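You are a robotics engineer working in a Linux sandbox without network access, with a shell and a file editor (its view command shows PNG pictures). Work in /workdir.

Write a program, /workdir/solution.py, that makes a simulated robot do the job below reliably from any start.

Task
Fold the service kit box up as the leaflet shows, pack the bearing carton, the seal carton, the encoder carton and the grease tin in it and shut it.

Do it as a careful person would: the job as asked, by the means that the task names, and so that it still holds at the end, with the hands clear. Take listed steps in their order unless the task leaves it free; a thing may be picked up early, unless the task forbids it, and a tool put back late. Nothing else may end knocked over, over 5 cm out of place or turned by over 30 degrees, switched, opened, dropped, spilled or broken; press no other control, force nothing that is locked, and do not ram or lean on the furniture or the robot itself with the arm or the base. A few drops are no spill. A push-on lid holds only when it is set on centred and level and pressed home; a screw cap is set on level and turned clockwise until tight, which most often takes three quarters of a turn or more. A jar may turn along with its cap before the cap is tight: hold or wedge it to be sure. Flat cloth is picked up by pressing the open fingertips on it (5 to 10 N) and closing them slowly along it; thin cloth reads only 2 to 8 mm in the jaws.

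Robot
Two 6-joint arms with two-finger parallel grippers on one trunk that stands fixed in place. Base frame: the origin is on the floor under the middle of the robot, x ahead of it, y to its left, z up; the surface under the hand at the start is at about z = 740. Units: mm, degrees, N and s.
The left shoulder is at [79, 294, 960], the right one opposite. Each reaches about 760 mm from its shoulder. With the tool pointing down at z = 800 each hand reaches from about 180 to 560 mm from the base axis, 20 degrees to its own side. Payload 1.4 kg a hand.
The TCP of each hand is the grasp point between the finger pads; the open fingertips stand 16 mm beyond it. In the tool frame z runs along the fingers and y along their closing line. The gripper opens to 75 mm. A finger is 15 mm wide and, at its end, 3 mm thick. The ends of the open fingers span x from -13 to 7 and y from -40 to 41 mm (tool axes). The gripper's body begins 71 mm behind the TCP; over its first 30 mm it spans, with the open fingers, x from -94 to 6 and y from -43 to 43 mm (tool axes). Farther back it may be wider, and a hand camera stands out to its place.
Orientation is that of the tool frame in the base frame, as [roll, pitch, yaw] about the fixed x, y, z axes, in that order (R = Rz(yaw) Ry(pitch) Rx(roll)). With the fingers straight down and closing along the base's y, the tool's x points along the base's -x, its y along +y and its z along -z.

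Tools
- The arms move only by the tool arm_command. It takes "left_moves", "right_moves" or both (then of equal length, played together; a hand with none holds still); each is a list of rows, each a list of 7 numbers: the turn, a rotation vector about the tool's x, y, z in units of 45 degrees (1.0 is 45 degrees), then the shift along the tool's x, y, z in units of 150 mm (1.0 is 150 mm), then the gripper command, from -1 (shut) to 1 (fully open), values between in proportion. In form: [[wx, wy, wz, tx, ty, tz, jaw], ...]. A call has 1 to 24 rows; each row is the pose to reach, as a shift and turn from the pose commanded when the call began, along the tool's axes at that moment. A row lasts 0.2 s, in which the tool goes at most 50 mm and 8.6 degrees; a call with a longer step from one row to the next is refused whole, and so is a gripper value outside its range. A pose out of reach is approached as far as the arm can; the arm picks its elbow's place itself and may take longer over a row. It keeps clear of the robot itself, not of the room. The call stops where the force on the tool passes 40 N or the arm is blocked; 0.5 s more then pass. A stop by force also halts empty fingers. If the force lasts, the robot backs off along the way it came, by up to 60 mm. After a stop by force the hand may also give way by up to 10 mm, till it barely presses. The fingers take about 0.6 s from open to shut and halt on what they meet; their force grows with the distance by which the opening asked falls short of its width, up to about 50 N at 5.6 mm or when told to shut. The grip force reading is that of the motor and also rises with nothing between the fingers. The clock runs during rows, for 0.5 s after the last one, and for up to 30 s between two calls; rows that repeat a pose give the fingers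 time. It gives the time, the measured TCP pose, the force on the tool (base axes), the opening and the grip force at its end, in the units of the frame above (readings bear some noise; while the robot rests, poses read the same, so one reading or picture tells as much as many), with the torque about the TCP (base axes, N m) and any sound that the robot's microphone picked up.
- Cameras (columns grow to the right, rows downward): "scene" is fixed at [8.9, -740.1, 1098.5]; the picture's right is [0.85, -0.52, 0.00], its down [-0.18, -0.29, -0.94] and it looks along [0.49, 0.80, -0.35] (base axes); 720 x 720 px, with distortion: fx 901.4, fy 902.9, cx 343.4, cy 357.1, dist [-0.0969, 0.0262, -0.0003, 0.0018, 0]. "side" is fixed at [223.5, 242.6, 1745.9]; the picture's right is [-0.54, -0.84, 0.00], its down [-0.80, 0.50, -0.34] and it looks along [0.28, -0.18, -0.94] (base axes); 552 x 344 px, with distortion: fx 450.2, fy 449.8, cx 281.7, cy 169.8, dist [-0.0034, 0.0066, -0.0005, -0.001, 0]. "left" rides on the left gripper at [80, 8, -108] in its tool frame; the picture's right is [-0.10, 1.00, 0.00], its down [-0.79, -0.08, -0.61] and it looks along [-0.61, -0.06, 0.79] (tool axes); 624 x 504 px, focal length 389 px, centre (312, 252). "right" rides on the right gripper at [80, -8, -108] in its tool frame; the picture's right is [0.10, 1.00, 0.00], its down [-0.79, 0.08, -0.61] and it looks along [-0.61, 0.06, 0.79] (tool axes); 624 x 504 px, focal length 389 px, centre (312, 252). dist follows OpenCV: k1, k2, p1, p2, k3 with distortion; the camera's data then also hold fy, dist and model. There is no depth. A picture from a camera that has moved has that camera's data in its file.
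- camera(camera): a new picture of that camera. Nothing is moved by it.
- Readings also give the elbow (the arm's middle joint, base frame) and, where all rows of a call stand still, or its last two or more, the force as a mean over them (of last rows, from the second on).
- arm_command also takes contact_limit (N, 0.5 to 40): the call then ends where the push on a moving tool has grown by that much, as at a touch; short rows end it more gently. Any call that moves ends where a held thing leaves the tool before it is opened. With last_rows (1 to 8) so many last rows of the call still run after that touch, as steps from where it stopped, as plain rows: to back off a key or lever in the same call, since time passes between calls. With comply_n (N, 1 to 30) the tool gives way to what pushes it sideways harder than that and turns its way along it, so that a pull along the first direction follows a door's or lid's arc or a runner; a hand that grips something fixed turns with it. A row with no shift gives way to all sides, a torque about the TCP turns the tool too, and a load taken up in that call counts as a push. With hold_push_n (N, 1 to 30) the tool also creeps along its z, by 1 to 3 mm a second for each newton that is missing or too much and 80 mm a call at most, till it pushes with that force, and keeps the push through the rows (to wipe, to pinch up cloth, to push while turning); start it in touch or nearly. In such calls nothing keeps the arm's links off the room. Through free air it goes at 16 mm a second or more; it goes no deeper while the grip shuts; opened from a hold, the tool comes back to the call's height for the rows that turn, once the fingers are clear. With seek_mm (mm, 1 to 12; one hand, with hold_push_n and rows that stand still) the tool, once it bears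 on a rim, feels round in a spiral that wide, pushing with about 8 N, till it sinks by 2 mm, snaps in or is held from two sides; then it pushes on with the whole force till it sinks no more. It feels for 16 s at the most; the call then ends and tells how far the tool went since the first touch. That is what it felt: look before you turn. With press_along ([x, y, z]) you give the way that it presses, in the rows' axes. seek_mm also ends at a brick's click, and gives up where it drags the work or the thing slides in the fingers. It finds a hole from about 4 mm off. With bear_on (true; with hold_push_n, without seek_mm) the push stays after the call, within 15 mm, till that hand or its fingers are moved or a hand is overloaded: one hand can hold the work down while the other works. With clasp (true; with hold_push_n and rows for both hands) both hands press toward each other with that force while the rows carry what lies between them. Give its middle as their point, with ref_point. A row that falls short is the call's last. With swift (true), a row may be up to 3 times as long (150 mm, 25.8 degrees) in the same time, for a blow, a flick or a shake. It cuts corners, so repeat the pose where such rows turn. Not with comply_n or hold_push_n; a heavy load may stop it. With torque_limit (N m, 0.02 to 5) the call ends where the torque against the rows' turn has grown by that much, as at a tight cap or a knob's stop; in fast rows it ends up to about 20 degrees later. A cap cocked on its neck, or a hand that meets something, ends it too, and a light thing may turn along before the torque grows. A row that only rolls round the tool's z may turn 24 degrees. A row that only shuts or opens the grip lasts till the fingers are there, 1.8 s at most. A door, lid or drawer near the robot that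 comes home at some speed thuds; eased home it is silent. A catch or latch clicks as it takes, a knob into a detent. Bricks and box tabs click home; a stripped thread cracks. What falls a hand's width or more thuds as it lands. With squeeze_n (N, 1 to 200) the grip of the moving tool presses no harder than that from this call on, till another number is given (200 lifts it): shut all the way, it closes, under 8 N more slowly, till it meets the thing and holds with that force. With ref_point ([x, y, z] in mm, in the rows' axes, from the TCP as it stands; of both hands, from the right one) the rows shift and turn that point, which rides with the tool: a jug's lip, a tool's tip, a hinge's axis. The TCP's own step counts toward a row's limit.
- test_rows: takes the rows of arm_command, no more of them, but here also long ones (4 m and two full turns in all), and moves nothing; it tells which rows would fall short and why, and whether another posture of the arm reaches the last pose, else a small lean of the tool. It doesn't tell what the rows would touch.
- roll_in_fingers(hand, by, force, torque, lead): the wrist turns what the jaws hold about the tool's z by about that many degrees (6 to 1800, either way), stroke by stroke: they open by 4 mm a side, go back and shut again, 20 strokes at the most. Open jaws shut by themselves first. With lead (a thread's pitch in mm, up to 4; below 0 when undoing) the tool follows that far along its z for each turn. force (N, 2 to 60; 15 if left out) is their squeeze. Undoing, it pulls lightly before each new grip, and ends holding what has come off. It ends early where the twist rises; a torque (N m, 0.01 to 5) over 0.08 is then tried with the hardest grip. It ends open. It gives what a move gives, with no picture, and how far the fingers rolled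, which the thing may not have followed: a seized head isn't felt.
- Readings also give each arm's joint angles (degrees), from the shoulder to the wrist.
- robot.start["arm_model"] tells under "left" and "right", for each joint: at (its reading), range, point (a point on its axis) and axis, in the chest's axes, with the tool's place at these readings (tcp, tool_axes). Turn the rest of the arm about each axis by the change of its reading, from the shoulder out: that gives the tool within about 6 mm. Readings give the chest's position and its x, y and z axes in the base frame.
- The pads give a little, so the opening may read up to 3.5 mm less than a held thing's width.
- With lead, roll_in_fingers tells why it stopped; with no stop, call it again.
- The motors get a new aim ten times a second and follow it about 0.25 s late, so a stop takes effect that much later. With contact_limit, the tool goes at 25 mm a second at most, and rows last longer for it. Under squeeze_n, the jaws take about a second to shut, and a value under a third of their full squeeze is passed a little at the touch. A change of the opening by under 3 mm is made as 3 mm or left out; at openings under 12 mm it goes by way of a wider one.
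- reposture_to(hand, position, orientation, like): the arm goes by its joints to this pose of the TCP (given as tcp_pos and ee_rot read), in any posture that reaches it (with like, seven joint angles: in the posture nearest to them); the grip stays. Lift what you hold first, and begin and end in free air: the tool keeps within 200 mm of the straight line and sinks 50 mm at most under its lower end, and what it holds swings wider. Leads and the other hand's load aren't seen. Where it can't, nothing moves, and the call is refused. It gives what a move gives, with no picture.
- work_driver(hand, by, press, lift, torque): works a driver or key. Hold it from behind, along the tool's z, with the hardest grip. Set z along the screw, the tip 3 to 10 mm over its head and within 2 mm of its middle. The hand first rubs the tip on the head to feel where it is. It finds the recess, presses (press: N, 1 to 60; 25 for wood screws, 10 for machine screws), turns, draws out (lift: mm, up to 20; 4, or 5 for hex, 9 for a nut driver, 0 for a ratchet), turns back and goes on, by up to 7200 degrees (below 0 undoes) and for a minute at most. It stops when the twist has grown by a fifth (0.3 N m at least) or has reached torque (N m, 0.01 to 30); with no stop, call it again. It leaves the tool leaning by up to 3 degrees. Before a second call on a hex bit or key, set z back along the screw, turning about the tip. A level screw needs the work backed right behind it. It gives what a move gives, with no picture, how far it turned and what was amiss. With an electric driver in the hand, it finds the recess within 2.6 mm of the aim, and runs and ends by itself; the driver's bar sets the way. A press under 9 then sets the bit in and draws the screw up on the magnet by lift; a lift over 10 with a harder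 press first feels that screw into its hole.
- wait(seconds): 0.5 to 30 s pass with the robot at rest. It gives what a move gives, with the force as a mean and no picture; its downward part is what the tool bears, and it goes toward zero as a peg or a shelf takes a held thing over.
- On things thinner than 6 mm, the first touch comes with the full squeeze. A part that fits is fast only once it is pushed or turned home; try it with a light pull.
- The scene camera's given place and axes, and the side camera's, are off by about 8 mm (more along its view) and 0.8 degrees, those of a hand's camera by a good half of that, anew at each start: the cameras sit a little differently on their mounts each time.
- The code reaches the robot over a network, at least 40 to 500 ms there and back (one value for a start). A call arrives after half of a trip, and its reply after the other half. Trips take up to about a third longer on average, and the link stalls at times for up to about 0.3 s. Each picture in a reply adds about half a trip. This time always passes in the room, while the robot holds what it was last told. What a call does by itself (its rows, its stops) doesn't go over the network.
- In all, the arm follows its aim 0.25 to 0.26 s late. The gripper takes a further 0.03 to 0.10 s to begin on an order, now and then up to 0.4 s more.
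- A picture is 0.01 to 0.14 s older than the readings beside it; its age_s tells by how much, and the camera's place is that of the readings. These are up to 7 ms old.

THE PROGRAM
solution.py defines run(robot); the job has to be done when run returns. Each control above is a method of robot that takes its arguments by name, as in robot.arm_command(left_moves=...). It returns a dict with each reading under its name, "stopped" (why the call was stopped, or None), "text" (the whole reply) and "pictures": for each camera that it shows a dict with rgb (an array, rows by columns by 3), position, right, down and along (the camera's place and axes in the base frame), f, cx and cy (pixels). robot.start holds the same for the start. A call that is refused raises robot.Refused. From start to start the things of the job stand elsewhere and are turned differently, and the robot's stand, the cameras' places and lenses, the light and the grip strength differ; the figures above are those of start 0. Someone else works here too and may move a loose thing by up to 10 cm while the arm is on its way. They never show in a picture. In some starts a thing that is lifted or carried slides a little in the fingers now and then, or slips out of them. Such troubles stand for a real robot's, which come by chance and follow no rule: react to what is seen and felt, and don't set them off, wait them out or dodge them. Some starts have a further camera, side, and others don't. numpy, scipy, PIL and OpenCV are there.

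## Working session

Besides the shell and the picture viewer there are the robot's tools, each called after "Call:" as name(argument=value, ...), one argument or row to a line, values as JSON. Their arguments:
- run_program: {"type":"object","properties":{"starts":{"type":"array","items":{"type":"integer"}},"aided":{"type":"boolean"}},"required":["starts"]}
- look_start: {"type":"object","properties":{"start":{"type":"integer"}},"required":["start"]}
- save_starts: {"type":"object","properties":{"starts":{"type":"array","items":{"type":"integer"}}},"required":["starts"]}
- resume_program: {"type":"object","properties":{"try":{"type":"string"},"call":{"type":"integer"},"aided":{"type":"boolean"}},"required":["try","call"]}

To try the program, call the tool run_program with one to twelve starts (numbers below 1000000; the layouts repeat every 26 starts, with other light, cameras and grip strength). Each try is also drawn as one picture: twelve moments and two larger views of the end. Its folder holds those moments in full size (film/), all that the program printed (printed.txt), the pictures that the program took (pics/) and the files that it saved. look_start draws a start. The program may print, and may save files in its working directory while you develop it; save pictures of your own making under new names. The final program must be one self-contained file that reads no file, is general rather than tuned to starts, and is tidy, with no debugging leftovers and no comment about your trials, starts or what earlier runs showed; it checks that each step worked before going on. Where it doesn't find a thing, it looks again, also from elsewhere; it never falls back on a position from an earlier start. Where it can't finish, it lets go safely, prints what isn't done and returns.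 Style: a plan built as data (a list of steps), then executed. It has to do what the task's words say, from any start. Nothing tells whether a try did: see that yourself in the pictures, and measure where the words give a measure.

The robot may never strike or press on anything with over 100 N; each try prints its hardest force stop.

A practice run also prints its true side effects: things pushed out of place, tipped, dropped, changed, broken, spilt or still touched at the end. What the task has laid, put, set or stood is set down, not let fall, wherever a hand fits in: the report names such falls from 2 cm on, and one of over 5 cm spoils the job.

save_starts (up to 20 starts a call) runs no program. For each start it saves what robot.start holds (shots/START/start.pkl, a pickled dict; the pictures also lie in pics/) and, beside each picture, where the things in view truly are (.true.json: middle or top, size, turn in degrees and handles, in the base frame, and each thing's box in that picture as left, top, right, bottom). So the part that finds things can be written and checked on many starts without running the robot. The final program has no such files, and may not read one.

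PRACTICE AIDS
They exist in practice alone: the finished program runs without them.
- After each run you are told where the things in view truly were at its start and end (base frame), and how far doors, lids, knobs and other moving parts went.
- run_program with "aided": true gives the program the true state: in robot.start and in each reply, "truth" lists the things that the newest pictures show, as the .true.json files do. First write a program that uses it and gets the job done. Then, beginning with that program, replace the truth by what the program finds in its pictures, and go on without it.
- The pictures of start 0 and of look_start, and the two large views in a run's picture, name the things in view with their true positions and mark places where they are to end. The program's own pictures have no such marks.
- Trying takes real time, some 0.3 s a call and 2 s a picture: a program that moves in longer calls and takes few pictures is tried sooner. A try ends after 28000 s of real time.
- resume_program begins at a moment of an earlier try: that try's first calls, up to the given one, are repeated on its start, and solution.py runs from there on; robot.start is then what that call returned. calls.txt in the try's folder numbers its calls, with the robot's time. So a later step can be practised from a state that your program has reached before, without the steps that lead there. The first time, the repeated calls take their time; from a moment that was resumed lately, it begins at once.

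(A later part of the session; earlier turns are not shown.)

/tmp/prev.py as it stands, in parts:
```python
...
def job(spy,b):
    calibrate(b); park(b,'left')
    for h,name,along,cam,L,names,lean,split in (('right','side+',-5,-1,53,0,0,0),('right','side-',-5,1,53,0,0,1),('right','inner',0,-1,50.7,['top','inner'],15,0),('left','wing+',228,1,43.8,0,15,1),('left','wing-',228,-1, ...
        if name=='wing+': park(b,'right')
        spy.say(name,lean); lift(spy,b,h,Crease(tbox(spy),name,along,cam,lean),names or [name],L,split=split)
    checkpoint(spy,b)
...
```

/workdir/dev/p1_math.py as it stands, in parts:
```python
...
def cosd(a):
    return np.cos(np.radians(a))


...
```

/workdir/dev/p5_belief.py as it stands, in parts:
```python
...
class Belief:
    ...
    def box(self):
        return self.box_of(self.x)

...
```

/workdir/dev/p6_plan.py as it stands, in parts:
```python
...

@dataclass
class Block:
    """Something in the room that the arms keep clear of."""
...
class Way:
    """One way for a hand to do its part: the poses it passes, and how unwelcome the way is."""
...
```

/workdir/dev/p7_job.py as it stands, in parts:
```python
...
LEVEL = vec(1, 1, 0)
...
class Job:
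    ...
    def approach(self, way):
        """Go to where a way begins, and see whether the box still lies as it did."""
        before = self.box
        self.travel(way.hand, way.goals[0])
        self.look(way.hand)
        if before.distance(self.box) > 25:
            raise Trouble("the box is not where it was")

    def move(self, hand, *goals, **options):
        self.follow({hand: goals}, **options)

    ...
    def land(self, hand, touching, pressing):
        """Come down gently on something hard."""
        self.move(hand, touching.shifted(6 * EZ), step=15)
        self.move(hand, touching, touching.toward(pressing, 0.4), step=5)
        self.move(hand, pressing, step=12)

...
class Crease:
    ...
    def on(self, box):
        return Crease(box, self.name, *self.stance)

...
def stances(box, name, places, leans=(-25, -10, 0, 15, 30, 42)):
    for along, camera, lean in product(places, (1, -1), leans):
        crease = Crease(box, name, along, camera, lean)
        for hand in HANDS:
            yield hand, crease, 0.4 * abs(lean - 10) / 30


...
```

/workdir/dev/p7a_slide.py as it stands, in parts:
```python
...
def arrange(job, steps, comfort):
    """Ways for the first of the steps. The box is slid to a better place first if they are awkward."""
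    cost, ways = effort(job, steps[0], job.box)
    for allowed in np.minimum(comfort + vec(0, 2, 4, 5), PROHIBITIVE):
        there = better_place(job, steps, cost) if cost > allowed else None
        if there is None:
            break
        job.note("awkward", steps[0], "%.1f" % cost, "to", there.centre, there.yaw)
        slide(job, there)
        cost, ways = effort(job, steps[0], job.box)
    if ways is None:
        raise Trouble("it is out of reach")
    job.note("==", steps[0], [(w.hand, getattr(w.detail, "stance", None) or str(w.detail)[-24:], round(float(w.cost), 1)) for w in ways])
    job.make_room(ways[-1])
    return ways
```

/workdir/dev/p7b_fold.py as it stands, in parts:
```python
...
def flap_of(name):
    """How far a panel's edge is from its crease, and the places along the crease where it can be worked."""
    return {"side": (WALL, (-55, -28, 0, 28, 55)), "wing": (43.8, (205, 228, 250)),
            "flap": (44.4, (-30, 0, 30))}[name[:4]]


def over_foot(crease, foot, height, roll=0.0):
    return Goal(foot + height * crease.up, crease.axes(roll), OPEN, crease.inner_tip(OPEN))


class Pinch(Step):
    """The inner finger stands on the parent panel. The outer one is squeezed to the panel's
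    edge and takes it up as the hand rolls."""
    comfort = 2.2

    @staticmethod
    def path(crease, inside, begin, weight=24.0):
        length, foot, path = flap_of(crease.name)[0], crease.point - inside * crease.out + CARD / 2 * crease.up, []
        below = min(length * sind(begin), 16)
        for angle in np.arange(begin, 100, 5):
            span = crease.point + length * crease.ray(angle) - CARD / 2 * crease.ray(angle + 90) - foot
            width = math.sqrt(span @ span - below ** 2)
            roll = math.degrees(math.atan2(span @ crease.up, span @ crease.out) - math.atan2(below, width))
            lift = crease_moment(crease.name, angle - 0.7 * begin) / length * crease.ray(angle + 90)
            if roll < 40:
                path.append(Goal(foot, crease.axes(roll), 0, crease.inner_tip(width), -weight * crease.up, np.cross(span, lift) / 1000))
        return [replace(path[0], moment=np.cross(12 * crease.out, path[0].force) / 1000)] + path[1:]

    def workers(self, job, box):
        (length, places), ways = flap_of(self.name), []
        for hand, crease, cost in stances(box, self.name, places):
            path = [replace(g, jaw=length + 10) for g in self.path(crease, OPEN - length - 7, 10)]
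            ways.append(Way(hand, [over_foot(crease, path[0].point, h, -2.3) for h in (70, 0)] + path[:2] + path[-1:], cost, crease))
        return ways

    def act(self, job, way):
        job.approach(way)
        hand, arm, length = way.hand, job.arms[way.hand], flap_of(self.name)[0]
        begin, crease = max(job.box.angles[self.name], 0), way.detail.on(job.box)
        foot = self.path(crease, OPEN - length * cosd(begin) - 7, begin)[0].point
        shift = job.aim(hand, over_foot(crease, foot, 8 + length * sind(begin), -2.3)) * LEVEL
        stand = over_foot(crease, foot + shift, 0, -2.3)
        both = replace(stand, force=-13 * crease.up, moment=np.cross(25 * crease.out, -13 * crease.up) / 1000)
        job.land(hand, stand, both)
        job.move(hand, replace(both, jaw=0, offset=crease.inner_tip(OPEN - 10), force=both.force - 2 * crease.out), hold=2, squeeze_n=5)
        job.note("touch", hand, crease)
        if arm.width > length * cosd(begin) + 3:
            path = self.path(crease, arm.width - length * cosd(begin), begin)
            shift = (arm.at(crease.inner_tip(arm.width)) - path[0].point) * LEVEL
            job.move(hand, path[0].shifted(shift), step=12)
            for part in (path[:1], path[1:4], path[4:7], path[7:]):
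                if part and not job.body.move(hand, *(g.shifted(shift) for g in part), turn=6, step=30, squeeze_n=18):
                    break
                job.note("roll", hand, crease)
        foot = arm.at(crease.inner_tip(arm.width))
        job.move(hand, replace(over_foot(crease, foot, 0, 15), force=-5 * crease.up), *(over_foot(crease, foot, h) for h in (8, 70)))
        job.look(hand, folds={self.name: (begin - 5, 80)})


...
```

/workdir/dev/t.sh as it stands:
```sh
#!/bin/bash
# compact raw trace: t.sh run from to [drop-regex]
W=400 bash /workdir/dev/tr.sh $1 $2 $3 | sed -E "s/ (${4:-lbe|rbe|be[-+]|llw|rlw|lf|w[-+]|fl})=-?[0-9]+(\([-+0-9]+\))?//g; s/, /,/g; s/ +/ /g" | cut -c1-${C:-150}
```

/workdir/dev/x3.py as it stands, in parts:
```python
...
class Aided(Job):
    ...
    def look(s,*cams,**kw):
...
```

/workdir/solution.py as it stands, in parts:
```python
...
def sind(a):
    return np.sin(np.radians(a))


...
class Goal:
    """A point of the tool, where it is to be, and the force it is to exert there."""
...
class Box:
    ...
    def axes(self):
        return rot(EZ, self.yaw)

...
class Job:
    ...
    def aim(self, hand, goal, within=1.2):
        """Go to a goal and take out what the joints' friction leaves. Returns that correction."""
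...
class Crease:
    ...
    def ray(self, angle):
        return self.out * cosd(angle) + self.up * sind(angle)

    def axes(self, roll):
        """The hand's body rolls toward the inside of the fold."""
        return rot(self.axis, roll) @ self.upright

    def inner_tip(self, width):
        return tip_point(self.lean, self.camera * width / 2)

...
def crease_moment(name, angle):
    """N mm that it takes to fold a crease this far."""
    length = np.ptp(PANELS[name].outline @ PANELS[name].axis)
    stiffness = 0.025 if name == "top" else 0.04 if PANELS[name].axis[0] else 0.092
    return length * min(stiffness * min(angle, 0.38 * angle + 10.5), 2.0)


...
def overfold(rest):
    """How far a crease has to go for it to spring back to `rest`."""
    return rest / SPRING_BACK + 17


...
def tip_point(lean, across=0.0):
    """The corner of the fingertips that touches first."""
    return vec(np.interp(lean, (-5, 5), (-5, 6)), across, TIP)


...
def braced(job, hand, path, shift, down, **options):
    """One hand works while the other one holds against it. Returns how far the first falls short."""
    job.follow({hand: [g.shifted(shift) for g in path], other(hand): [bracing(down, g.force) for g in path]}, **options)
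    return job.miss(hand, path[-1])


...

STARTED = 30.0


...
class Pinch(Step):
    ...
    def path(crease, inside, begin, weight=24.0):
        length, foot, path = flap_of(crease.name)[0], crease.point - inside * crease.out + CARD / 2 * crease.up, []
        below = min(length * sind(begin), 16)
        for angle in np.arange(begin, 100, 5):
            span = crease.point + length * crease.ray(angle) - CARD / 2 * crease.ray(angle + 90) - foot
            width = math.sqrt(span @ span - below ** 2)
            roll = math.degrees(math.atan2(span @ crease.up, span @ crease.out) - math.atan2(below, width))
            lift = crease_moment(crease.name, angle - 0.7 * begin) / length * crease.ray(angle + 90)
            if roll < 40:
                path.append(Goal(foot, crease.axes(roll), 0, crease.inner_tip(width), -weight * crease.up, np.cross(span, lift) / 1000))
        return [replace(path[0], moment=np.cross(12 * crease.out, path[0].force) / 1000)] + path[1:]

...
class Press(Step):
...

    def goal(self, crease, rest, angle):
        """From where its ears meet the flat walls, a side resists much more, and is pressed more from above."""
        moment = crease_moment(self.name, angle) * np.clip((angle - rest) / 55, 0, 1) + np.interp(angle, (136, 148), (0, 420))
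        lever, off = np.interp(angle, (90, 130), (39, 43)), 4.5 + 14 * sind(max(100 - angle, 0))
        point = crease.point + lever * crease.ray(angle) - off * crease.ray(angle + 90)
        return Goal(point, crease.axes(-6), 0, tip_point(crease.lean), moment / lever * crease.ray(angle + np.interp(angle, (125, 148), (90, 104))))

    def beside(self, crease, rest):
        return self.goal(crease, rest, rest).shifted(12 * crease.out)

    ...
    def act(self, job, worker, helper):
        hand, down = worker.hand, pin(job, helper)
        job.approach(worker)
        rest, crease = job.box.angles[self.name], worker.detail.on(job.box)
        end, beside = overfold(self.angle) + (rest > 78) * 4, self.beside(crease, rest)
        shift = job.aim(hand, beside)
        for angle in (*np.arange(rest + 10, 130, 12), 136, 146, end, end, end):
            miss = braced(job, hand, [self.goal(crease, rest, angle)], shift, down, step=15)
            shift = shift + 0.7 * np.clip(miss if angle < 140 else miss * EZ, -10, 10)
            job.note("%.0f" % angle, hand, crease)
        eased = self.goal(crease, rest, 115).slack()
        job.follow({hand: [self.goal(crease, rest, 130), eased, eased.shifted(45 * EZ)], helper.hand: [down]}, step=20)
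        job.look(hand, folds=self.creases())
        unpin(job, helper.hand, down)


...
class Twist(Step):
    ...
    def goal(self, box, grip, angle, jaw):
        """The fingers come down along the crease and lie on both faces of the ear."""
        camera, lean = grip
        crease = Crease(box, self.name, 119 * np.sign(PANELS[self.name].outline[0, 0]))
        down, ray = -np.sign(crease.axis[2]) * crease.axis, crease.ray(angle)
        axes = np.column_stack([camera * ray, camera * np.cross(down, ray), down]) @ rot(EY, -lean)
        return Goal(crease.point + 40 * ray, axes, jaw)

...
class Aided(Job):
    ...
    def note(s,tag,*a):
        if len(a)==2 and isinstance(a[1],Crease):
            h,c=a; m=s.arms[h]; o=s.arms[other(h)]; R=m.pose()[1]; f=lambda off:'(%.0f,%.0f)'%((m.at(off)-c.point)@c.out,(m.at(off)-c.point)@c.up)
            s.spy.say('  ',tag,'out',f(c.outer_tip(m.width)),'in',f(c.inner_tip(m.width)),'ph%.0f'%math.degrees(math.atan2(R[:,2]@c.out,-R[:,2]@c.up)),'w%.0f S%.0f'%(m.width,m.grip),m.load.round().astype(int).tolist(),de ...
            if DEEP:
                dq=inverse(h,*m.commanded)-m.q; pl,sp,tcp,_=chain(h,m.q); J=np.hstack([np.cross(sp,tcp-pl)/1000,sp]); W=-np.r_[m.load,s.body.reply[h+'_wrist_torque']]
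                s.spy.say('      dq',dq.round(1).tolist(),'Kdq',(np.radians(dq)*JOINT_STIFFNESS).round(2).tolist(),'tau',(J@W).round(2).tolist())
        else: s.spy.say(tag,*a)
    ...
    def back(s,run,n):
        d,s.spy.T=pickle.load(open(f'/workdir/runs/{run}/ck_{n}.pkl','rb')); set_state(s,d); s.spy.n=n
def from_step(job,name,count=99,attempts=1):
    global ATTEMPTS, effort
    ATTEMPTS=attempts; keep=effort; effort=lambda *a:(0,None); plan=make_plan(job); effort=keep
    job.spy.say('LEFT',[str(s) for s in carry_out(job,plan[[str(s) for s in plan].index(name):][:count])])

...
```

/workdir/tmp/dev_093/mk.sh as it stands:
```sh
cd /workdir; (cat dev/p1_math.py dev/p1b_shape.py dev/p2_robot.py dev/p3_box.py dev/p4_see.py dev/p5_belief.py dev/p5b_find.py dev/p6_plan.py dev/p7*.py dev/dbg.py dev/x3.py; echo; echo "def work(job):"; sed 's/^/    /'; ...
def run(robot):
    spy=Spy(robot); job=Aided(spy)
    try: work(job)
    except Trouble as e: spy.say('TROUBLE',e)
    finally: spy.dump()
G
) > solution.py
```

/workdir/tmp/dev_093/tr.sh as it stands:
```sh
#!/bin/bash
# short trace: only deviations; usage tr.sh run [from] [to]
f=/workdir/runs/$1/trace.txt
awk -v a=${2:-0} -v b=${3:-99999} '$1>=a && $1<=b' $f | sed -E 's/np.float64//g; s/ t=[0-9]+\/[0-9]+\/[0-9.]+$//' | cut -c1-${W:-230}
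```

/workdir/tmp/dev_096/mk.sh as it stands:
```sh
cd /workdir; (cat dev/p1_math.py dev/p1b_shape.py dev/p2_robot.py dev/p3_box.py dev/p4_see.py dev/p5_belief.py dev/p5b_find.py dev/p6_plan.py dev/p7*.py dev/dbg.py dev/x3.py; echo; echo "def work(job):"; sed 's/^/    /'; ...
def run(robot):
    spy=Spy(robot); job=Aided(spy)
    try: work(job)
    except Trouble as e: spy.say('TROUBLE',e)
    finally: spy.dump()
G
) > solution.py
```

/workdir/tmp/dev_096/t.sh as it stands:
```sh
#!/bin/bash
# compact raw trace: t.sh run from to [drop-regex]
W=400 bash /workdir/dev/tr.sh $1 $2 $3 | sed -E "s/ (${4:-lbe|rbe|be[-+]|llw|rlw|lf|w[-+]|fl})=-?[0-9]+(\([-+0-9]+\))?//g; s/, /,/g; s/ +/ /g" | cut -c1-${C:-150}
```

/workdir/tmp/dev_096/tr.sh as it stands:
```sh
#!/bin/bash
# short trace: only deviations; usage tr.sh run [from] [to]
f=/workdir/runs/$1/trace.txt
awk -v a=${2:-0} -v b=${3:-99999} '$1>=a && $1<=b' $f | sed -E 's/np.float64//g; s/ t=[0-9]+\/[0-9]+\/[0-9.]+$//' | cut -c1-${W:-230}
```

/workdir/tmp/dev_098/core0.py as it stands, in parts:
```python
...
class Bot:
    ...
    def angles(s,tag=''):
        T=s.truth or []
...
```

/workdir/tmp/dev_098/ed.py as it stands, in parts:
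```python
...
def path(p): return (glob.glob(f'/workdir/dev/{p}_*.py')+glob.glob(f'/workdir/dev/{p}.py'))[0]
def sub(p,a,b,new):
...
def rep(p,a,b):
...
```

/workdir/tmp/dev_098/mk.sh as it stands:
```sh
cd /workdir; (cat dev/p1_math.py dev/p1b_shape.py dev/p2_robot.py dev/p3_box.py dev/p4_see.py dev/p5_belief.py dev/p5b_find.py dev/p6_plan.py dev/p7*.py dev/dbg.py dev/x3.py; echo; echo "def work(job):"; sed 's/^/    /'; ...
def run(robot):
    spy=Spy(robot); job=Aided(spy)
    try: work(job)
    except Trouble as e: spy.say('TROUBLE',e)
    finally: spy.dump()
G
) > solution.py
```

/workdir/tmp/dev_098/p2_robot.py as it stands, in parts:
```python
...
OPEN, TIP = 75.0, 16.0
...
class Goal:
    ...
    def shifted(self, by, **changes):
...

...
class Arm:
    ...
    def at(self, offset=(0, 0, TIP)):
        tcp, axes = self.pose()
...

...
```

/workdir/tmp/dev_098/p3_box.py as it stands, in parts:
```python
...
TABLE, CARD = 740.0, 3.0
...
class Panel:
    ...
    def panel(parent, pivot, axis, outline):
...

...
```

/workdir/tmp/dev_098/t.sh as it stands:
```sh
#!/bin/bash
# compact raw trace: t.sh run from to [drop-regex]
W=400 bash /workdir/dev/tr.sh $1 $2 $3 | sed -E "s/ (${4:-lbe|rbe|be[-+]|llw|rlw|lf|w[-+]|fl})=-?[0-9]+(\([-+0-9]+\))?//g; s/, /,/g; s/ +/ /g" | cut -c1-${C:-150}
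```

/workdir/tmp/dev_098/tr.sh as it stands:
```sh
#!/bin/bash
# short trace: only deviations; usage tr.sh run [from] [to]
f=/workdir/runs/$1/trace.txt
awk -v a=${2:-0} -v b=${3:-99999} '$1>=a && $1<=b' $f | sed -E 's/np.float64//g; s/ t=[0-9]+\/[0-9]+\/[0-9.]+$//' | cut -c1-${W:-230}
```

```bash
cd /workdir; for s in 1 6 17 22; do bash dev/br.sh 104_start$s | cut -c1-150 | head -16; done; C=120 bash dev/t.sh 104_start3 16 97 | grep -v look
```

```text
16 pinch side-  (R,(-55,1,-10),1.6) -> 7(-4) @359,-59,15  t=65
32 pinch side-  (R,(-55,1,-10),2.5) -> 18 @356,-61,15  t=86
49 pinch side-  (R,(-55,1,-25),2.9) -> 31 @357,-61,16  t=107
66 pinch side-  (R,(-55,1,-10),2.8) -> 38 @359,-61,16  t=127
82 fold side-  (L,(0,1,15),0.9) -> 69 {100 awkward pinch side+ 2.2 to [ 330. -120.] 0.0} @338,-121,2  t=175
113 pinch side+  (R,(-55,1,0),0.9) -> 7 @343,-120,2  t=203
130 pinch side+  (R,(-55,1,0),0.9) -> 8 @342,-118,2  t=223
146 pinch side+  (R,(-55,1,0),0.9) -> 19 @338,-117,2  t=243
162 pinch side+  (R,(-55,1,0),0.9) -> 30 @335,-115,2  t=264
178 fold side+  (R,(-28,1,0),0.9) -> {192 ! stopped in row 1 (right hand): the force on the tool passed its limit at 40 N (the readin} 57 {196 awkward
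209 press side-  (R,(0,1,-25),1.2),(L,((45.0),40),0.9) -> 81/0/0 @377,-82,15  t=352
231 press side-  (R,(-28,-1,42),1.4),(L,((45.0),40),0.7) -> 81/0/0 @377,-82,15  t=387
253 press side-  (R,(-28,-1,42),1.4),(L,((45.0),40),0.7) -> 81/0/0 @377,-82,15  t=424
275 press side-  (R,(-28,-1,42),1.4),(L,((45.0),40),0.7) -> 81/0/0 @377,-82,15  t=458
297 press side-  (R,(-28,-1,42),1.4),(L,((45.0),40),0.7) -> 81/0/0 @378,-82,15  t=493
319 press side-  (R,(-28,-1,42),1.4),(L,((45.0),40),0.7) -> 81/0/0 {341 LEFT ['press side-', 'press side+', 'twist front ear-', 'twist front ear+', 't
16 pinch side+  (L,(-55,1,0),0.7) -> 7 @395,-36,206  t=70
34 pinch side+  (L,(-55,1,0),0.8) -> 14 @396,-36,206  t=92
50 pinch side+  (L,(-55,1,0),0.7) -> 25 @399,-36,205  t=113
66 pinch side+  (L,(-55,1,0),0.7) -> 35 @400,-35,205  t=135
83 fold side+  (L,(-55,1,15),0.4) -> 69 @401,-30,205  t=158
101 pinch side-  (L,(-55,-1,15),1.8) -> 12 @405,-29,205  t=183
118 pinch side-  (L,(-55,-1,15),1.9) -> 25 @405,-29,205  t=208
134 pinch side-  (L,(-55,-1,15),1.9) -> 36 @403,-29,205  t=231
151 fold side-  (L,(-55,-1,15),1.3) -> 67 @401,-32,205  t=253
169 press side+  (R,(0,-1,30),2.0),(L,((-0.0),-110),0.6) -> 75/0/0 @404,-33,206  t=282
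190 press side+  (R,(0,-1,30),2.0),(L,((-0.0),-110),0.6) -> 77/0/0 @403,-32,206  t=315
211 press side+  (R,(0,-1,30),2.0),(L,((-0.0),-110),0.6) -> 78/0/0 @404,-32,206  t=352
233 press side+  (R,(0,-1,30),2.0),(L,((-0.0),-110),0.6) -> 79/0/0 @405,-32,206  t=388
254 press side+  (R,(0,-1,30),2.0),(L,((-0.0),-110),0.6) -> 79/0/0 @405,-31,206  t=424
276 press side+  (R,(0,-1,30),2.0),(L,((-0.0),-110),0.6) -> 80/0/0 {298 LEFT ['press side+', 'press side-', 'twist front ear+', 'twist front ear-', 't
16 pinch side-  (R,(0,-1,15),1.4) -> 13 @380,-72,-0  t=68
33 pinch side-  (R,(-55,-1,0),1.6) -> 24 @382,-71,0  t=90
49 pinch side-  (R,(-55,-1,0),1.6) -> 34 @385,-69,1  t=112
65 fold side-  (R,(-28,-1,30),0.7) -> 65 {83 awkward pinch side+ 3.2 to [330. -80.] -15.0} @337,-78,-14  t=160
95 pinch side+  (R,(-55,1,0),0.8) -> 7 @339,-78,-14  t=183
112 pinch side+  (R,(-55,1,0),0.8) -> {124 ! stopped in row 2 (right hand): the force on the tool passed its limit at 40 N (the readin} 8 @337,-76,-14
127 pinch side+  (R,(-55,1,0),0.8) -> 18 @333,-73,-15  t=224
144 pinch side+  (R,(-55,1,0),0.7) -> 28 @328,-69,-16  t=245
161 pinch side+  (R,(-55,1,0),0.7) -> 44 @324,-67,-16  t=266
178 fold side+  (R,(-55,1,0),0.6) -> 72 {196 awkward press side- 20.0 to [380. -40.] 15.0} @377,-37,15  t=326
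210 press side-  (R,(28,-1,42),1.6),(L,((0.0),110),0.6) -> 73/0/0 @376,-38,15  t=357
232 press side-  (R,(-28,-1,42),1.4),(L,((45.0),40),1.0) -> 76/0/0 @376,-38,15  t=398
254 press side-  (R,(-28,-1,42),1.4),(L,((45.0),40),1.0) -> 78/0/0 @377,-38,15  t=434
276 press side-  (R,(-28,-1,42),1.4),(L,((45.0),40),1.0) -> 79/0/0 @378,-38,15  t=471
298 press side-  (R,(-28,-1,42),1.4),(L,((45.0),40),1.0) -> 79/0/0 @378,-38,16  t=508
320 press side-  (R,(-28,-1,42),1.4),(L,((45.0),40),1.0) -> 80/0/0 {342 LEFT ['press side-', 'press side+', 'twist front ear-', 'twist front ear+', 't
16 pinch side+  (L,(55,-1,0),1.4) -> 9 @351,-43,14  t=66
34 pinch side+  (L,(55,-1,0),1.5) -> 22 @350,-43,14  t=89
51 pinch side+  (L,(55,-1,0),1.4) -> 35 @345,-44,14  t=111
67 fold side+  (L,(55,-1,0),1.0) -> 68 {85 awkward pinch side- 5.4 to [380. -40.] -30.0} @375,-47,-29  t=165
100 pinch side-  (R,(-28,-1,0),0.6) -> 8 @372,-45,-29  t=187
116 pinch side-  (R,(0,-1,0),0.7) -> 17 @376,-46,-29  t=207
132 pinch side-  (R,(-28,-1,0),0.6) -> 26 @380,-47,-29  t=227
148 pinch side-  (R,(-28,-1,0),0.6) -> 38 @384,-49,-28  t=248
164 fold side-  (R,(-28,-1,15),0.3) -> 70 @385,-50,-28  t=270
181 press side+  (R,(-28,1,42),1.8),(L,((-45.0),40),0.7) -> 76/0/0 @386,-49,-28  t=302
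204 press side+  (R,(-28,1,42),1.8),(L,((-45.0),40),0.7) -> 79/0/0 @385,-50,-29  t=326
224 press side+  (R,(-28,1,42),1.8),(L,((-45.0),40),0.7) -> 79/0/0 @384,-49,-29  t=351
244 press side+  (R,(-28,1,42),1.8),(L,((-45.0),40),0.7) -> 80/0/0 @383,-49,-29  t=377
265 press side+  (R,(-28,1,42),1.8),(L,((-45.0),40),0.7) -> 80/0/0 @383,-49,-29  t=404
286 press side+  (R,(-28,1,42),1.8),(L,((-45.0),40),0.7) -> 81/0/0 {306 LEFT ['press side+', 'press side-', 'twist front ear-', 'twist front ear+', 't
16 survey box 398,-127,-22 d(2,-1,-0.8) edge 204.0 [(315,0),(113,1),(93,18),(471,2),(66,54),(127,1),(0,47),(68,0),(208,1
16 CHECKPOINT 16
16 == pinch side- [('right',(55,-1,15),0.5)]
25 touch out (52,-5) in (-12,-3) ph-2 w64 S5 [-3,3,9] 29mm 4° | [1,-1,-1] @395,-126,-21
27 roll out (55,-6) in (-4,-5) ph-1 w59 S13 [-6,-2,22] 67mm 11° | [0,-1,-1] @395,-126,-21
28 roll out (53,7) in (2,-4) ph11 w52 S10 [-1,0,20] 62mm 10° | [1,0,0] ls=14 @395,-126,-21
29 roll out (41,13) in (5,-3) ph23 w40 S0 [-2,-1,19] 54mm 8° | [-1,-1,-2] @395,-126,-21
30 roll out (16,5) in (8,-2) ph39 w10 S0 [-3,1,14] 48mm 8° | [0,0,-1] ls=3 @390,-126,-21
33 == pinch side- [('right',(28,-1,0),0.5)]
41 touch out (53,-5) in (-11,-3) ph-2 w64 S4 [-3,-1,10] 17mm 2° | [0,0,-1] ls=3 @388,-126,-20
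43 roll out (56,-7) in (-6,-5) ph-1 w62 S11 [3,3,17] 44mm 7° | [0,1,-1] ls=4 @388,-126,-20
44 roll out (42,4) in (-1,-4) ph10 w44 S0 [0,-3,10] 41mm 6° | [1,0,-1] ls=5 @386,-125,-20
45 roll out (12,-0) in (8,-2) ph22 w4 S0 [4,-1,15] 34mm 4° | [0,0,-1] ls=5 @380,-123,-21
46 roll out (6,-2) in (6,-2) ph38 w0 S26 [-4,0,13] 34mm 4° | [1,-1,0] ls=5 @379,-123,-21
49 == pinch side- [('right',(55,-1,0),0.6)]
57 touch out (52,-5) in (-11,-3) ph-2 w63 S5 [1,4,8] 20mm 2° | [0,0,0] ls=6 @377,-123,-21
59 roll out (54,-7) in (-6,-5) ph-2 w60 S15 [0,1,18] 48mm 7° | [0,0,1] ls=6 @377,-123,-21
60 roll out (52,6) in (-2,-4) ph11 w55 S11 [0,2,19] 45mm 6° | [1,0,0] ls=15 @377,-123,-21
61 roll out (47,17) in (1,-3) ph24 w50 S15 [-2,1,17] 43mm 4° | [0,0,-1] ls=27 @378,-123,-21
62 roll out (39,27) in (-1,-3) ph37 w49 S15 [0,2,17] 53mm 6° | [0,0,-1] ls=40 @378,-123,-21
65 == pinch side- [('right',(55,-1,0),0.6)]
73 touch out (51,-5) in (-14,-3) ph-2 w64 S4 [-2,0,8] 21mm 2° | [0,0,0] ls=16 @377,-123,-21
75 roll out (53,-6) in (-3,-5) ph-1 w56 S9 [-2,-1,19] 47mm 7° | [0,0,-1] ls=17 @377,-123,-21
76 roll out (50,5) in (2,-4) ph11 w49 S7 [-2,-1,20] 44mm 6° | [0,-1,1] ls=30 @377,-123,-21
77 roll out (45,16) in (1,-3) ph23 w48 S16 [-4,-1,18] 43mm 4° | [0,-1,0] ls=43 @377,-123,-21
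78 roll out (36,27) in (-1,-2) ph39 w47 S15 [-2,0,17] 56mm 7° | [0,0,-1] ls=60 @377,-123,-21
81 == pinch side- [('right',(55,-1,0),0.6)]
90 touch out (45,-5) in (-17,-3) ph-2 w62 S3 [-4,0,8] 22mm 2° | [0,0,0] ls=28 @377,-123,-21
92 roll out (43,0) in (-3,-4) ph6 w47 S9 [-1,2,23] 44mm 6° | [0,0,0] ls=41 @378,-123,-21
93 roll out (37,9) in (-0,-3) ph18 w39 S13 [0,1,16] 42mm 4° | [0,0,0] ls=58 @378,-123,-21
94 roll out (24,11) in (-2,-3) ph28 w30 S3 [-2,-1,16] 42mm 4° | [0,0,0] ls=83 @378,-123,-21
95 roll out (-0,-0) in (-3,-2) ph34 w3 S28 [6,7,13] 40mm 4° | [0,0,0] ls=120 @377,-124,-20
```

```bash
cd /workdir/dev; python3 - <<'EOF'
from ed import *
sub('p7b','    def goal(self, crease, rest, angle):\n        """From where its ears','    def beside(self','''    def goal(self, crease, rest, angle):
        """From where its ears meet the flat walls, a side resists more and more."""
        moment = crease_moment(self.name, angle) * np.clip((angle - rest) / 55, 0, 1) + 22 * max(angle - 136, 0)
        lever, off, normal = np.interp(angle, (90, 130), (38, 43)), 4.5 + 14 * sind(max(100 - angle, 0)), crease.ray(angle + 90)
        return Goal(crease.point + lever * crease.ray(angle) - off * normal, crease.axes(-6), 0, tip_point(crease.lean), moment / lever * normal)

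''')
sub('p7b','        end, beside = overfold(self.angle) + (rest > 78)','            job.note("%.0f" % angle, hand, crease)\n        eased','''        end, beside = overfold(self.angle) + (rest > 76) * min(self.angle - rest, 6), self.beside(crease, rest)
        shift = job.aim(hand, beside)
        for angle in (*np.arange(rest + 10, end - 5, 12), end, end):
            shift = shift + 0.7 * np.clip(braced(job, hand, [self.goal(crease, rest, angle)], shift, down, step=15), -15, 15)
''')
rep('p7b','''path.append(Goal(foot, crease.axes(roll), 0, crease.inner_tip(width), -weight * crease.up, np.cross(span, lift) / 1000))''','''force = -weight * crease.up - np.interp(roll, (-2, 10, 25, 40), PULL) * crease.out
                path.append(Goal(foot, crease.axes(roll), 0, crease.inner_tip(width), force, np.cross(span, lift) / 1000))''')
rep('p7b','STARTED = 30.0','STARTED = 30.0\nPULL = (4, 8, 8, 5)')
EOF
cat ed.py; cat > ../tmp/b1.txt <<'EOF'
job.back('104_start3',98)
from_step(job,'pinch side+',1,3)
EOF
cd ..; bash dev/mk.sh < tmp/b1.txt; python3 -c "import solution"; tail -20 solution.py
```

```text
import glob
def path(p): return (glob.glob(f'/workdir/dev/{p}_*.py')+glob.glob(f'/workdir/dev/{p}.py'))[0]
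def sub(p,a,b,new):
    p=path(p); s=open(p).read(); i=s.index(a); j=s.index(b,i) if b else len(s); open(p,'w').write(s[:i]+new+s[j:])
def rep(p,a,b):
    p=path(p); s=open(p).read(); assert a in s,a; open(p,'w').write(s.replace(a,b))
            if DEEP:
                dq=inverse(h,*m.commanded)-m.q; pl,sp,tcp,_=chain(h,m.q); J=np.hstack([np.cross(sp,tcp-pl)/1000,sp]); W=-np.r_[m.load,s.body.reply[h+'_wrist_torque']]
                s.spy.say('      dq',dq.round(1).tolist(),'Kdq',(np.radians(dq)*JOINT_STIFFNESS).round(2).tolist(),'tau',(J@W).round(2).tolist())
        else: s.spy.say(tag,*a)
    def ck(s): pickle.dump((state(s),s.spy.T),open(f'ck_{s.spy.n}.pkl','wb')); s.spy.say('CHECKPOINT',s.spy.n)
    def back(s,run,n):
        d,s.spy.T=pickle.load(open(f'/workdir/runs/{run}/ck_{n}.pkl','rb')); set_state(s,d); s.spy.n=n
def from_step(job,name,count=99,attempts=1):
    global ATTEMPTS, effort
    ATTEMPTS=attempts; keep=effort; effort=lambda *a:(0,None); plan=make_plan(job); effort=keep
    job.spy.say('LEFT',[str(s) for s in carry_out(job,plan[[str(s) for s in plan].index(name):][:count])])

def work(job):
    job.back('104_start3',98)
    from_step(job,'pinch side+',1,3)
def run(robot):
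    spy=Spy(robot); job=Aided(spy)
    try: work(job)
    except Trouble as e: spy.say('TROUBLE',e)
    finally: spy.dump()
```

Call:
resume_program(
  try="104_start3",
  call=98,
  aided=true,
)

```text
start 3: the program ran to its end; ended at 219 s after 49 calls; force stops 0; side effects: none; picture: runs/105_start3/film.png
truly, at the start (base frame, mm): service kit box middle [396.0, -126.0, 741.0], turned -21.0 degrees; bearing carton middle [249.0, -349.0, 748.0], turned 89.0 degrees; service kit box inside top [397.0, -125.0, 743.0], turned -21.0 degrees; seal carton middle [406.0, -490.0, 748.0], turned 38.0 degrees; encoder carton middle [607.0, 362.0, 749.0], turned 141.0 degrees; grease tin middle [323.0, 404.0, 749.0], turned -61.0 degrees; service kit box front wall middle [357.0, -227.0, 741.0], turned to -0.0 degrees (shut 90.0, open 0.0); service kit box wall top middle [346.0, -255.0, 741.0], turned to -0.0 degrees (shut 90.0, open 0.0); service kit box inner wall middle [335.0, -282.0, 741.0], turned to -0.0 degrees (shut 90.0, open 0.0); service kit box right front ear middle [467.0, -270.0, 741.0], turned to -0.0 degrees (shut 90.0, open 0.0); service kit box left front ear middle [247.0, -183.0, 741.0], turned to -0.0 degrees (shut 90.0, open 0.0); service kit box left back ear middle [325.0, 17.0, 741.0], turned to 0.0 degrees (shut 90.0, open 0.0); service kit box right side middle [506.0, -169.0, 741.0], turned to 0.0 degrees (shut 90.0, open 0.0); service kit box left side middle [286.0, -83.0, 741.0], turned to 0.0 degrees (shut 90.0, open 0.0); service kit box left lid wing middle [374.0, 113.0, 741.0], turned to 0.0 degrees (shut 90.0, open 0.0); service kit box back wall middle [436.0, -26.0, 741.0], turned to -0.0 degrees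 (shut 90.0, open 0.0)
truly, at the end (base frame, mm): service kit box middle [366.0, -114.0, 741.0], turned -22.0 degrees; bearing carton middle [249.0, -349.0, 748.0], turned 89.0 degrees; service kit box inside top [367.0, -113.0, 743.0], turned -22.0 degrees; seal carton middle [406.0, -490.0, 748.0], turned 38.0 degrees; encoder carton middle [607.0, 362.0, 749.0], turned 141.0 degrees; grease tin middle [323.0, 404.0, 749.0], turned -61.0 degrees; service kit box right front ear middle [433.0, -257.0, 754.0], turned to 0.0 degrees (shut 90.0, open 0.0); service kit box right side middle [473.0, -157.0, 754.0], turned to 28.8 degrees (shut 90.0, open 0.0); service kit box front wall middle [326.0, -215.0, 742.0], turned to 0.5 degrees (shut 90.0, open 0.0); service kit box wall top middle [315.0, -243.0, 742.0], turned to -0.0 degrees (shut 90.0, open 0.0); service kit box right back ear middle [512.0, -57.0, 754.0], turned to 0.1 degrees (shut 90.0, open 0.0); service kit box inner wall middle [304.0, -270.0, 742.0], turned to -0.0 degrees (shut 90.0, open 0.0); service kit box back wall middle [406.0, -14.0, 742.0], turned to 0.0 degrees (shut 90.0, open 0.0); service kit box left front ear middle [229.0, -176.0, 764.0], turned to -0.0 degrees (shut 90.0, open 0.0); service kit box left side middle [268.0, -76.0, 764.0], turned to 59.5 degrees (shut 90.0, open 0.0); service kit box right lid wing middle [545.0, 46.0, 742.0], turned to 0.0 degrees (shut 90.0, open 0.0)
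truly, parts that move: service kit box front wall turns from 90 (shut) to 0 (open) degrees: -0 at the start, -0 to 0.6 on the way, 0.5 at the end; service kit box wall top turns from 90 (shut) to 0 (open) degrees: -0 at the start, -0 to -0 on the way, -0 at the end; service kit box inner wall turns from 90 (shut) to 0 (open) degrees: -0 at the start, -0 to -0 on the way, -0 at the end; service kit box right front ear turns from 90 (shut) to 0 (open) degrees: -0 at the start, -0 to -0 on the way, 0 at the end; service kit box left front ear turns from 90 (shut) to 0 (open) degrees: -0 at the start, -0 to -0 on the way, -0 at the end; service kit box left back ear turns from 90 (shut) to 0 (open) degrees: 0 at the start, 0 to 0.1 on the way, 0.1 at the end; service kit box right side turns from 90 (shut) to 0 (open) degrees: 0 at the start, 0 to 62.5 on the way, 28.8 at the end; service kit box left side turns from 90 (shut) to 0 (open) degrees: 0 at the start, 0 to 120.3 on the way, 59.5 at the end
```

```bash
cd /workdir; C=130 bash dev/t.sh 105_start3 98 200 | grep -v "look r \["
```

```text
98 == pinch side+ [('right',(-55,1,0),1.7)]
106 touch out (52,-4) in (-16,-2) ph-2 w68 S7 [4,0,11] 42mm 6° | [1,0,0] ls=60 @378,-124,-20
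108 roll out (50,-8) in (-18,-5) ph-3 w68 S15 [4,-1,20] 69mm 10° | [0,0,0] ls=60 @377,-124,-20
109 roll out (46,4) in (-21,-5) ph8 w67 S14 [6,-3,20] 89mm 15° | [1,1,0] rs=16 ls=60 @377,-124,-20
110 roll out (40,17) in (-18,-5) ph20 w62 S1 [5,0,26] 94mm 17° | [0,0,0] rs=28 ls=60 @376,-123,-20
111 roll out (9,13) in (-16,-5) ph35 w31 S0 [3,-1,17] 83mm 16° | [0,0,0] rs=9 ls=60 @377,-123,-20
114 look r s+ [[-1,1,0]] [(117,0),(220,2)] box 381,-124,-20 d(4,-1,-0.5) s-=60 s+=9 
114 == pinch side+ [('right',(-55,1,0),1.7)]
122 touch out (50,-5) in (-18,-2) ph-3 w68 S8 [4,-1,11] 40mm 6° | [0,-1,0] rs=9 ls=60 @377,-123,-20
124 roll out (49,-8) in (-19,-4) ph-3 w68 S15 [5,-1,20] 69mm 10° | [1,0,0] rs=9 ls=60 @377,-123,-20
125 roll out (44,4) in (-22,-5) ph8 w66 S14 [6,-3,20] 88mm 15° | [0,0,0] rs=25 ls=60 @377,-123,-20
126 roll out (37,15) in (-13,-4) ph21 w53 S7 [4,-5,19] 96mm 18° | [0,0,0] rs=35 ls=60 @374,-121,-20
127 roll out (28,24) in (-11,-5) ph36 w49 S15 [6,-3,17] 97mm 18° | [0,0,0] rs=47 ls=60 @372,-119,-21
130 look r s+ [[6,0,0]] [(58,0),(177,0)] box 376,-122,-21 d(4,-3,0.1) s-=60 s+=20 
130 == pinch side+ [('right',(-55,1,0),1.6)]
139 touch out (47,-5) in (-20,-1) ph-3 w67 S6 [-2,-2,12] 39mm 6° | [-1,0,0] rs=20 ls=60 @372,-119,-21
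141 roll out (44,-6) in (-23,-4) ph-1 w67 S14 [6,-2,22] 72mm 10° | [1,0,1] rs=22 ls=60 @372,-119,-21
142 roll out (39,7) in (-23,-5) ph11 w63 S11 [8,0,22] 89mm 16° | [0,-1,0] rs=40 ls=60 @372,-119,-21
143 roll out (32,15) in (-16,-5) ph22 w52 S4 [3,-5,20] 95mm 18° | [0,0,0] rs=49 ls=60 @369,-116,-21
144 roll out (23,24) in (-13,-4) ph38 w45 S14 [7,-5,16] 98mm 19° | [0,1,0] rs=62 ls=60 @367,-115,-21
147 look r s+ [[6,-1,0]] [(59,0),(155,1)] box 371,-118,-22 d(5,-4,0.2) s-=60 s+=29(+4) 
147 CHECKPOINT 147
147 LEFT []
```

```bash
cd /workdir/dev; python3 - <<'EOF'
from ed import *
rep('p7b','\nPULL = (4, 8, 8, 5)','')
sub('p7b','class Pinch(Step):','@dataclass\nclass Fold','''class Pinch(Step):
    """The inner finger stands on the parent panel. The outer one takes the panel up by its edge as the hand rolls.
    The jaws keep closing, so that the friction of the inner finger, which slides to the crease, keeps the edge squeezed."""
    comfort = 2.2

    @staticmethod
    def path(crease, inside, begin, turn):
        length, path = flap_of(crease.name)[0], []
        below = min(length * sind(begin), 16)
        for angle, behind in np.linspace((begin, inside), (begin + turn, 0), 7):
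            foot = crease.point - behind * crease.out + CARD / 2 * crease.up
            span = crease.point + length * crease.ray(angle) - CARD / 2 * crease.ray(angle + 90) - foot
            width = math.sqrt(span @ span - below ** 2)
            roll = math.degrees(math.atan2(span @ crease.up, span @ crease.out) - math.atan2(below, width))
            lift = crease_moment(crease.name, angle - 0.7 * begin) / length * crease.ray(angle + 90)
            path.append(Goal(foot, crease.axes(roll), width - 2, crease.inner_tip(width), -22 * crease.up - 2 * crease.out, np.cross(span, lift) / 1000))
        return [replace(path[0], moment=np.cross(12 * crease.out, path[0].force) / 1000)] + path[1:]

    def workers(self, job, box):
        (length, places), ways = flap_of(self.name), []
        for (hand, crease, cost), turn in product(stances(box, self.name, places), (52, 40)):
            path = self.path(crease, OPEN - length - 7, 10, turn)
            goals = [over_foot(crease, path[0].point, h, -2.3) for h in (70, 0)] + path[:2] + path[-1:]
            ways.append(Way(hand, goals, cost + (52 - turn) / 20, (crease, turn)))
        return ways

    def act(self, job, way):
        job.approach(way)
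        hand, arm, length, turn = way.hand, job.arms[way.hand], flap_of(self.name)[0], way.detail[1]
        begin, crease = max(job.box.angles[self.name], 0), way.detail[0].on(job.box)
        foot = self.path(crease, OPEN - length * cosd(begin) - 7, begin, turn)[0].point
        shift = job.aim(hand, over_foot(crease, foot, 8 + length * sind(begin), -2.3)) * LEVEL
        stand = over_foot(crease, foot + shift, 0, -2.3)
        both = replace(stand, force=-13 * crease.up, moment=np.cross(25 * crease.out, -13 * crease.up) / 1000)
        job.land(hand, stand, both)
        job.move(hand, replace(both, jaw=0, offset=crease.inner_tip(OPEN - 10), force=both.force - 2 * crease.out), hold=2, squeeze_n=5)
        job.note("touch", hand, crease)
        if arm.width > length * cosd(begin) + 3:
            path = self.path(crease, arm.width - length * cosd(begin), begin, turn)
            shift = (arm.at(crease.inner_tip(arm.width)) - path[0].point) * LEVEL
            job.move(hand, replace(path[0], jaw=0).shifted(shift), step=12)
            job.note("pressed", hand, crease)
            arm.jaw, arm.goal.jaw = arm.width, arm.width
            job.body.move(hand, *(g.shifted(shift) for g in path), turn=8.4, step=45, hold=1, squeeze_n=200)
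            job.note("roll", hand, crease)
        foot = arm.at(crease.inner_tip(arm.width))
        job.move(hand, replace(over_foot(crease, foot, 0, 15), force=-5 * crease.up), *(over_foot(crease, foot, h) for h in (8, 70)))
        job.look(hand, folds={self.name: (begin - 5, 80)})


''')
rep('p7a','''getattr(w.detail, "stance", None) or str(w.detail)[-24:]''','''getattr(w.detail, "stance", None) or [getattr(d, "stance", d) for d in w.detail]''')
EOF
cd ..; bash dev/mk.sh < tmp/b1.txt; python3 -c "import solution"
```

```text
(no output)
```

Call:
resume_program(
  try="104_start3",
  call=98,
  aided=true,
)

```text
start 3: the program ran to its end; ended at 208 s after 39 calls; force stops 0; side effects: none; picture: runs/106_start3/film.png
truly, at the start (base frame, mm): service kit box middle [396.0, -126.0, 741.0], turned -21.0 degrees; bearing carton middle [249.0, -349.0, 748.0], turned 89.0 degrees; service kit box inside top [397.0, -125.0, 743.0], turned -21.0 degrees; seal carton middle [406.0, -490.0, 748.0], turned 38.0 degrees; encoder carton middle [607.0, 362.0, 749.0], turned 141.0 degrees; grease tin middle [323.0, 404.0, 749.0], turned -61.0 degrees; service kit box front wall middle [357.0, -227.0, 741.0], turned to -0.0 degrees (shut 90.0, open 0.0); service kit box wall top middle [346.0, -255.0, 741.0], turned to -0.0 degrees (shut 90.0, open 0.0); service kit box inner wall middle [335.0, -282.0, 741.0], turned to -0.0 degrees (shut 90.0, open 0.0); service kit box right front ear middle [467.0, -270.0, 741.0], turned to -0.0 degrees (shut 90.0, open 0.0); service kit box left front ear middle [247.0, -183.0, 741.0], turned to -0.0 degrees (shut 90.0, open 0.0); service kit box left back ear middle [325.0, 17.0, 741.0], turned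 to 0.0 degrees (shut 90.0, open 0.0); service kit box right side middle [506.0, -169.0, 741.0], turned to 0.0 degrees (shut 90.0, open 0.0); service kit box left side middle [286.0, -83.0, 741.0], turned to 0.0 degrees (shut 90.0, open 0.0); service kit box left lid wing middle [374.0, 113.0, 741.0], turned to 0.0 degrees (shut 90.0, open 0.0); service kit box back wall middle [436.0, -26.0, 741.0], turned to -0.0 degrees (shut 90.0, open 0.0)
truly, at the end (base frame, mm): service kit box middle [369.0, -116.0, 741.0], turned -21.0 degrees; bearing carton middle [249.0, -349.0, 748.0], turned 89.0 degrees; service kit box inside top [370.0, -115.0, 743.0], turned -21.0 degrees; seal carton middle [406.0, -490.0, 748.0], turned 38.0 degrees; encoder carton middle [607.0, 362.0, 749.0], turned 141.0 degrees; grease tin middle [323.0, 404.0, 749.0], turned -61.0 degrees; service kit box right front ear middle [440.0, -260.0, 742.0], turned to 0.4 degrees (shut 90.0, open 0.0); service kit box right side middle [479.0, -160.0, 742.0], turned to 0.1 degrees (shut 90.0, open 0.0); service kit box front wall middle [330.0, -217.0, 742.0], turned to 0.5 degrees (shut 90.0, open 0.0); service kit box wall top middle [319.0, -245.0, 742.0], turned to -0.1 degrees (shut 90.0, open 0.0); service kit box right back ear middle [518.0, -59.0, 742.0], turned to 0.2 degrees (shut 90.0, open 0.0); service kit box inner wall middle [308.0, -272.0, 742.0], turned to -0.1 degrees (shut 90.0, open 0.0); service kit box back wall middle [409.0, -16.0, 742.0], turned to 0.0 degrees (shut 90.0, open 0.0); service kit box left front ear middle [232.0, -178.0, 764.0], turned to -0.0 degrees (shut 90.0, open 0.0); service kit box left side middle [271.0, -78.0, 764.0], turned to 59.6 degrees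 (shut 90.0, open 0.0); service kit box right lid wing middle [548.0, 44.0, 742.0], turned to 0.0 degrees (shut 90.0, open 0.0)
truly, parts that move: service kit box front wall turns from 90 (shut) to 0 (open) degrees: -0 at the start, -0 to 0.7 on the way, 0.5 at the end; service kit box wall top turns from 90 (shut) to 0 (open) degrees: -0 at the start, -0.1 to -0 on the way, -0.1 at the end; service kit box inner wall turns from 90 (shut) to 0 (open) degrees: -0 at the start, -0.1 to -0 on the way, -0.1 at the end; service kit box right front ear turns from 90 (shut) to 0 (open) degrees: -0 at the start, -0 to 0.4 on the way, 0.4 at the end; service kit box left front ear turns from 90 (shut) to 0 (open) degrees: -0 at the start, -0 to -0 on the way, -0 at the end; service kit box left back ear turns from 90 (shut) to 0 (open) degrees: 0 at the start, 0 to 0.1 on the way, 0.1 at the end; service kit box right side turns from 90 (shut) to 0 (open) degrees: 0 at the start, 0 to 0.4 on the way, 0.1 at the end; service kit box left side turns from 90 (shut) to 0 (open) degrees: 0 at the start, 0 to 60.4 on the way, 59.6 at the end
```

```bash
cd /workdir; C=130 bash dev/t.sh 106_start3 98 200 | grep -v "look r \["
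```

```text
98 == pinch side+ [('right',[(-55,1,0),52],1.0)]
106 touch out (51,-4) in (-16,-2) ph-2 w67 S8 [2,-2,10] 42mm 6° | [0,1,-1] ls=60 @377,-124,-20
107 pressed out (52,-6) in (-15,-3) ph-2 w67 S7 [0,-1,18] 59mm 8° | [0,0,-1] ls=60 @377,-124,-20
108 roll out (24,33) in (-10,-4) ph48 w50 S0 [-3,0,23] 83mm 16° | [0,0,-1] ls=60 @375,-122,-20
111 look r s+ [[1,1,0]] [(115,0),(216,2)] box 380,-123,-21 d(5,-1,-0.6) s-=60 s+=0 
111 == pinch side+ [('right',[(-55,1,0),52],1.0)]
119 touch out (50,-5) in (-18,-2) ph-3 w68 S4 [3,0,11] 40mm 6° | [0,1,0] ls=60 @375,-121,-20
120 pressed out (50,-6) in (-18,-3) ph-3 w68 S5 [0,-2,19] 57mm 7° | [-1,-1,0] ls=60 @375,-121,-20
121 roll out (22,33) in (-12,-4) ph48 w51 S0 [-3,0,22] 81mm 16° | [0,0,0] ls=60 @372,-119,-21
124 look r s+ [[4,0,0]] [(116,0),(215,1)] box 376,-121,-21 d(4,-2,-0.2) s-=60 s+=0 
124 == pinch side+ [('right',[(-55,1,0),52],0.9)]
132 touch out (51,-5) in (-16,-2) ph-3 w67 S4 [4,0,11] 40mm 6° | [0,0,-1] ls=60 @372,-119,-21
133 pressed out (51,-6) in (-17,-3) ph-3 w67 S4 [6,-1,19] 56mm 7° | [0,0,0] ls=60 @372,-119,-21
134 roll out (24,33) in (-10,-4) ph48 w51 S0 [-3,0,22] 80mm 16° | [0,0,0] ls=60 @369,-116,-21
137 look r s+ [[3,1,0]] [(116,0),(212,1)] box 373,-118,-22 d(4,-2,-0.7) s-=60 s+=0 
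137 LEFT ['pinch side+']
```

```bash
cd /workdir/dev; python3 - <<'EOF'
from ed import *
rep('p7b','''            job.body.move(hand, *(g.shifted(shift) for g in path), turn=8.4, step=45, hold=1, squeeze_n=200)
            job.note("roll", hand, crease)
''','''            for g in path:
                job.body.move(hand, g.shifted(shift), turn=8.4, step=45, squeeze_n=200)
                job.note("roll w%.1f" % g.jaw, hand, crease)
''')
EOF
cd ..; sed -i "s/,1,3)/,1,2)/" tmp/b1.txt; bash dev/mk.sh < tmp/b1.txt; python3 -c "import solution"
```

```text
(no output)
```

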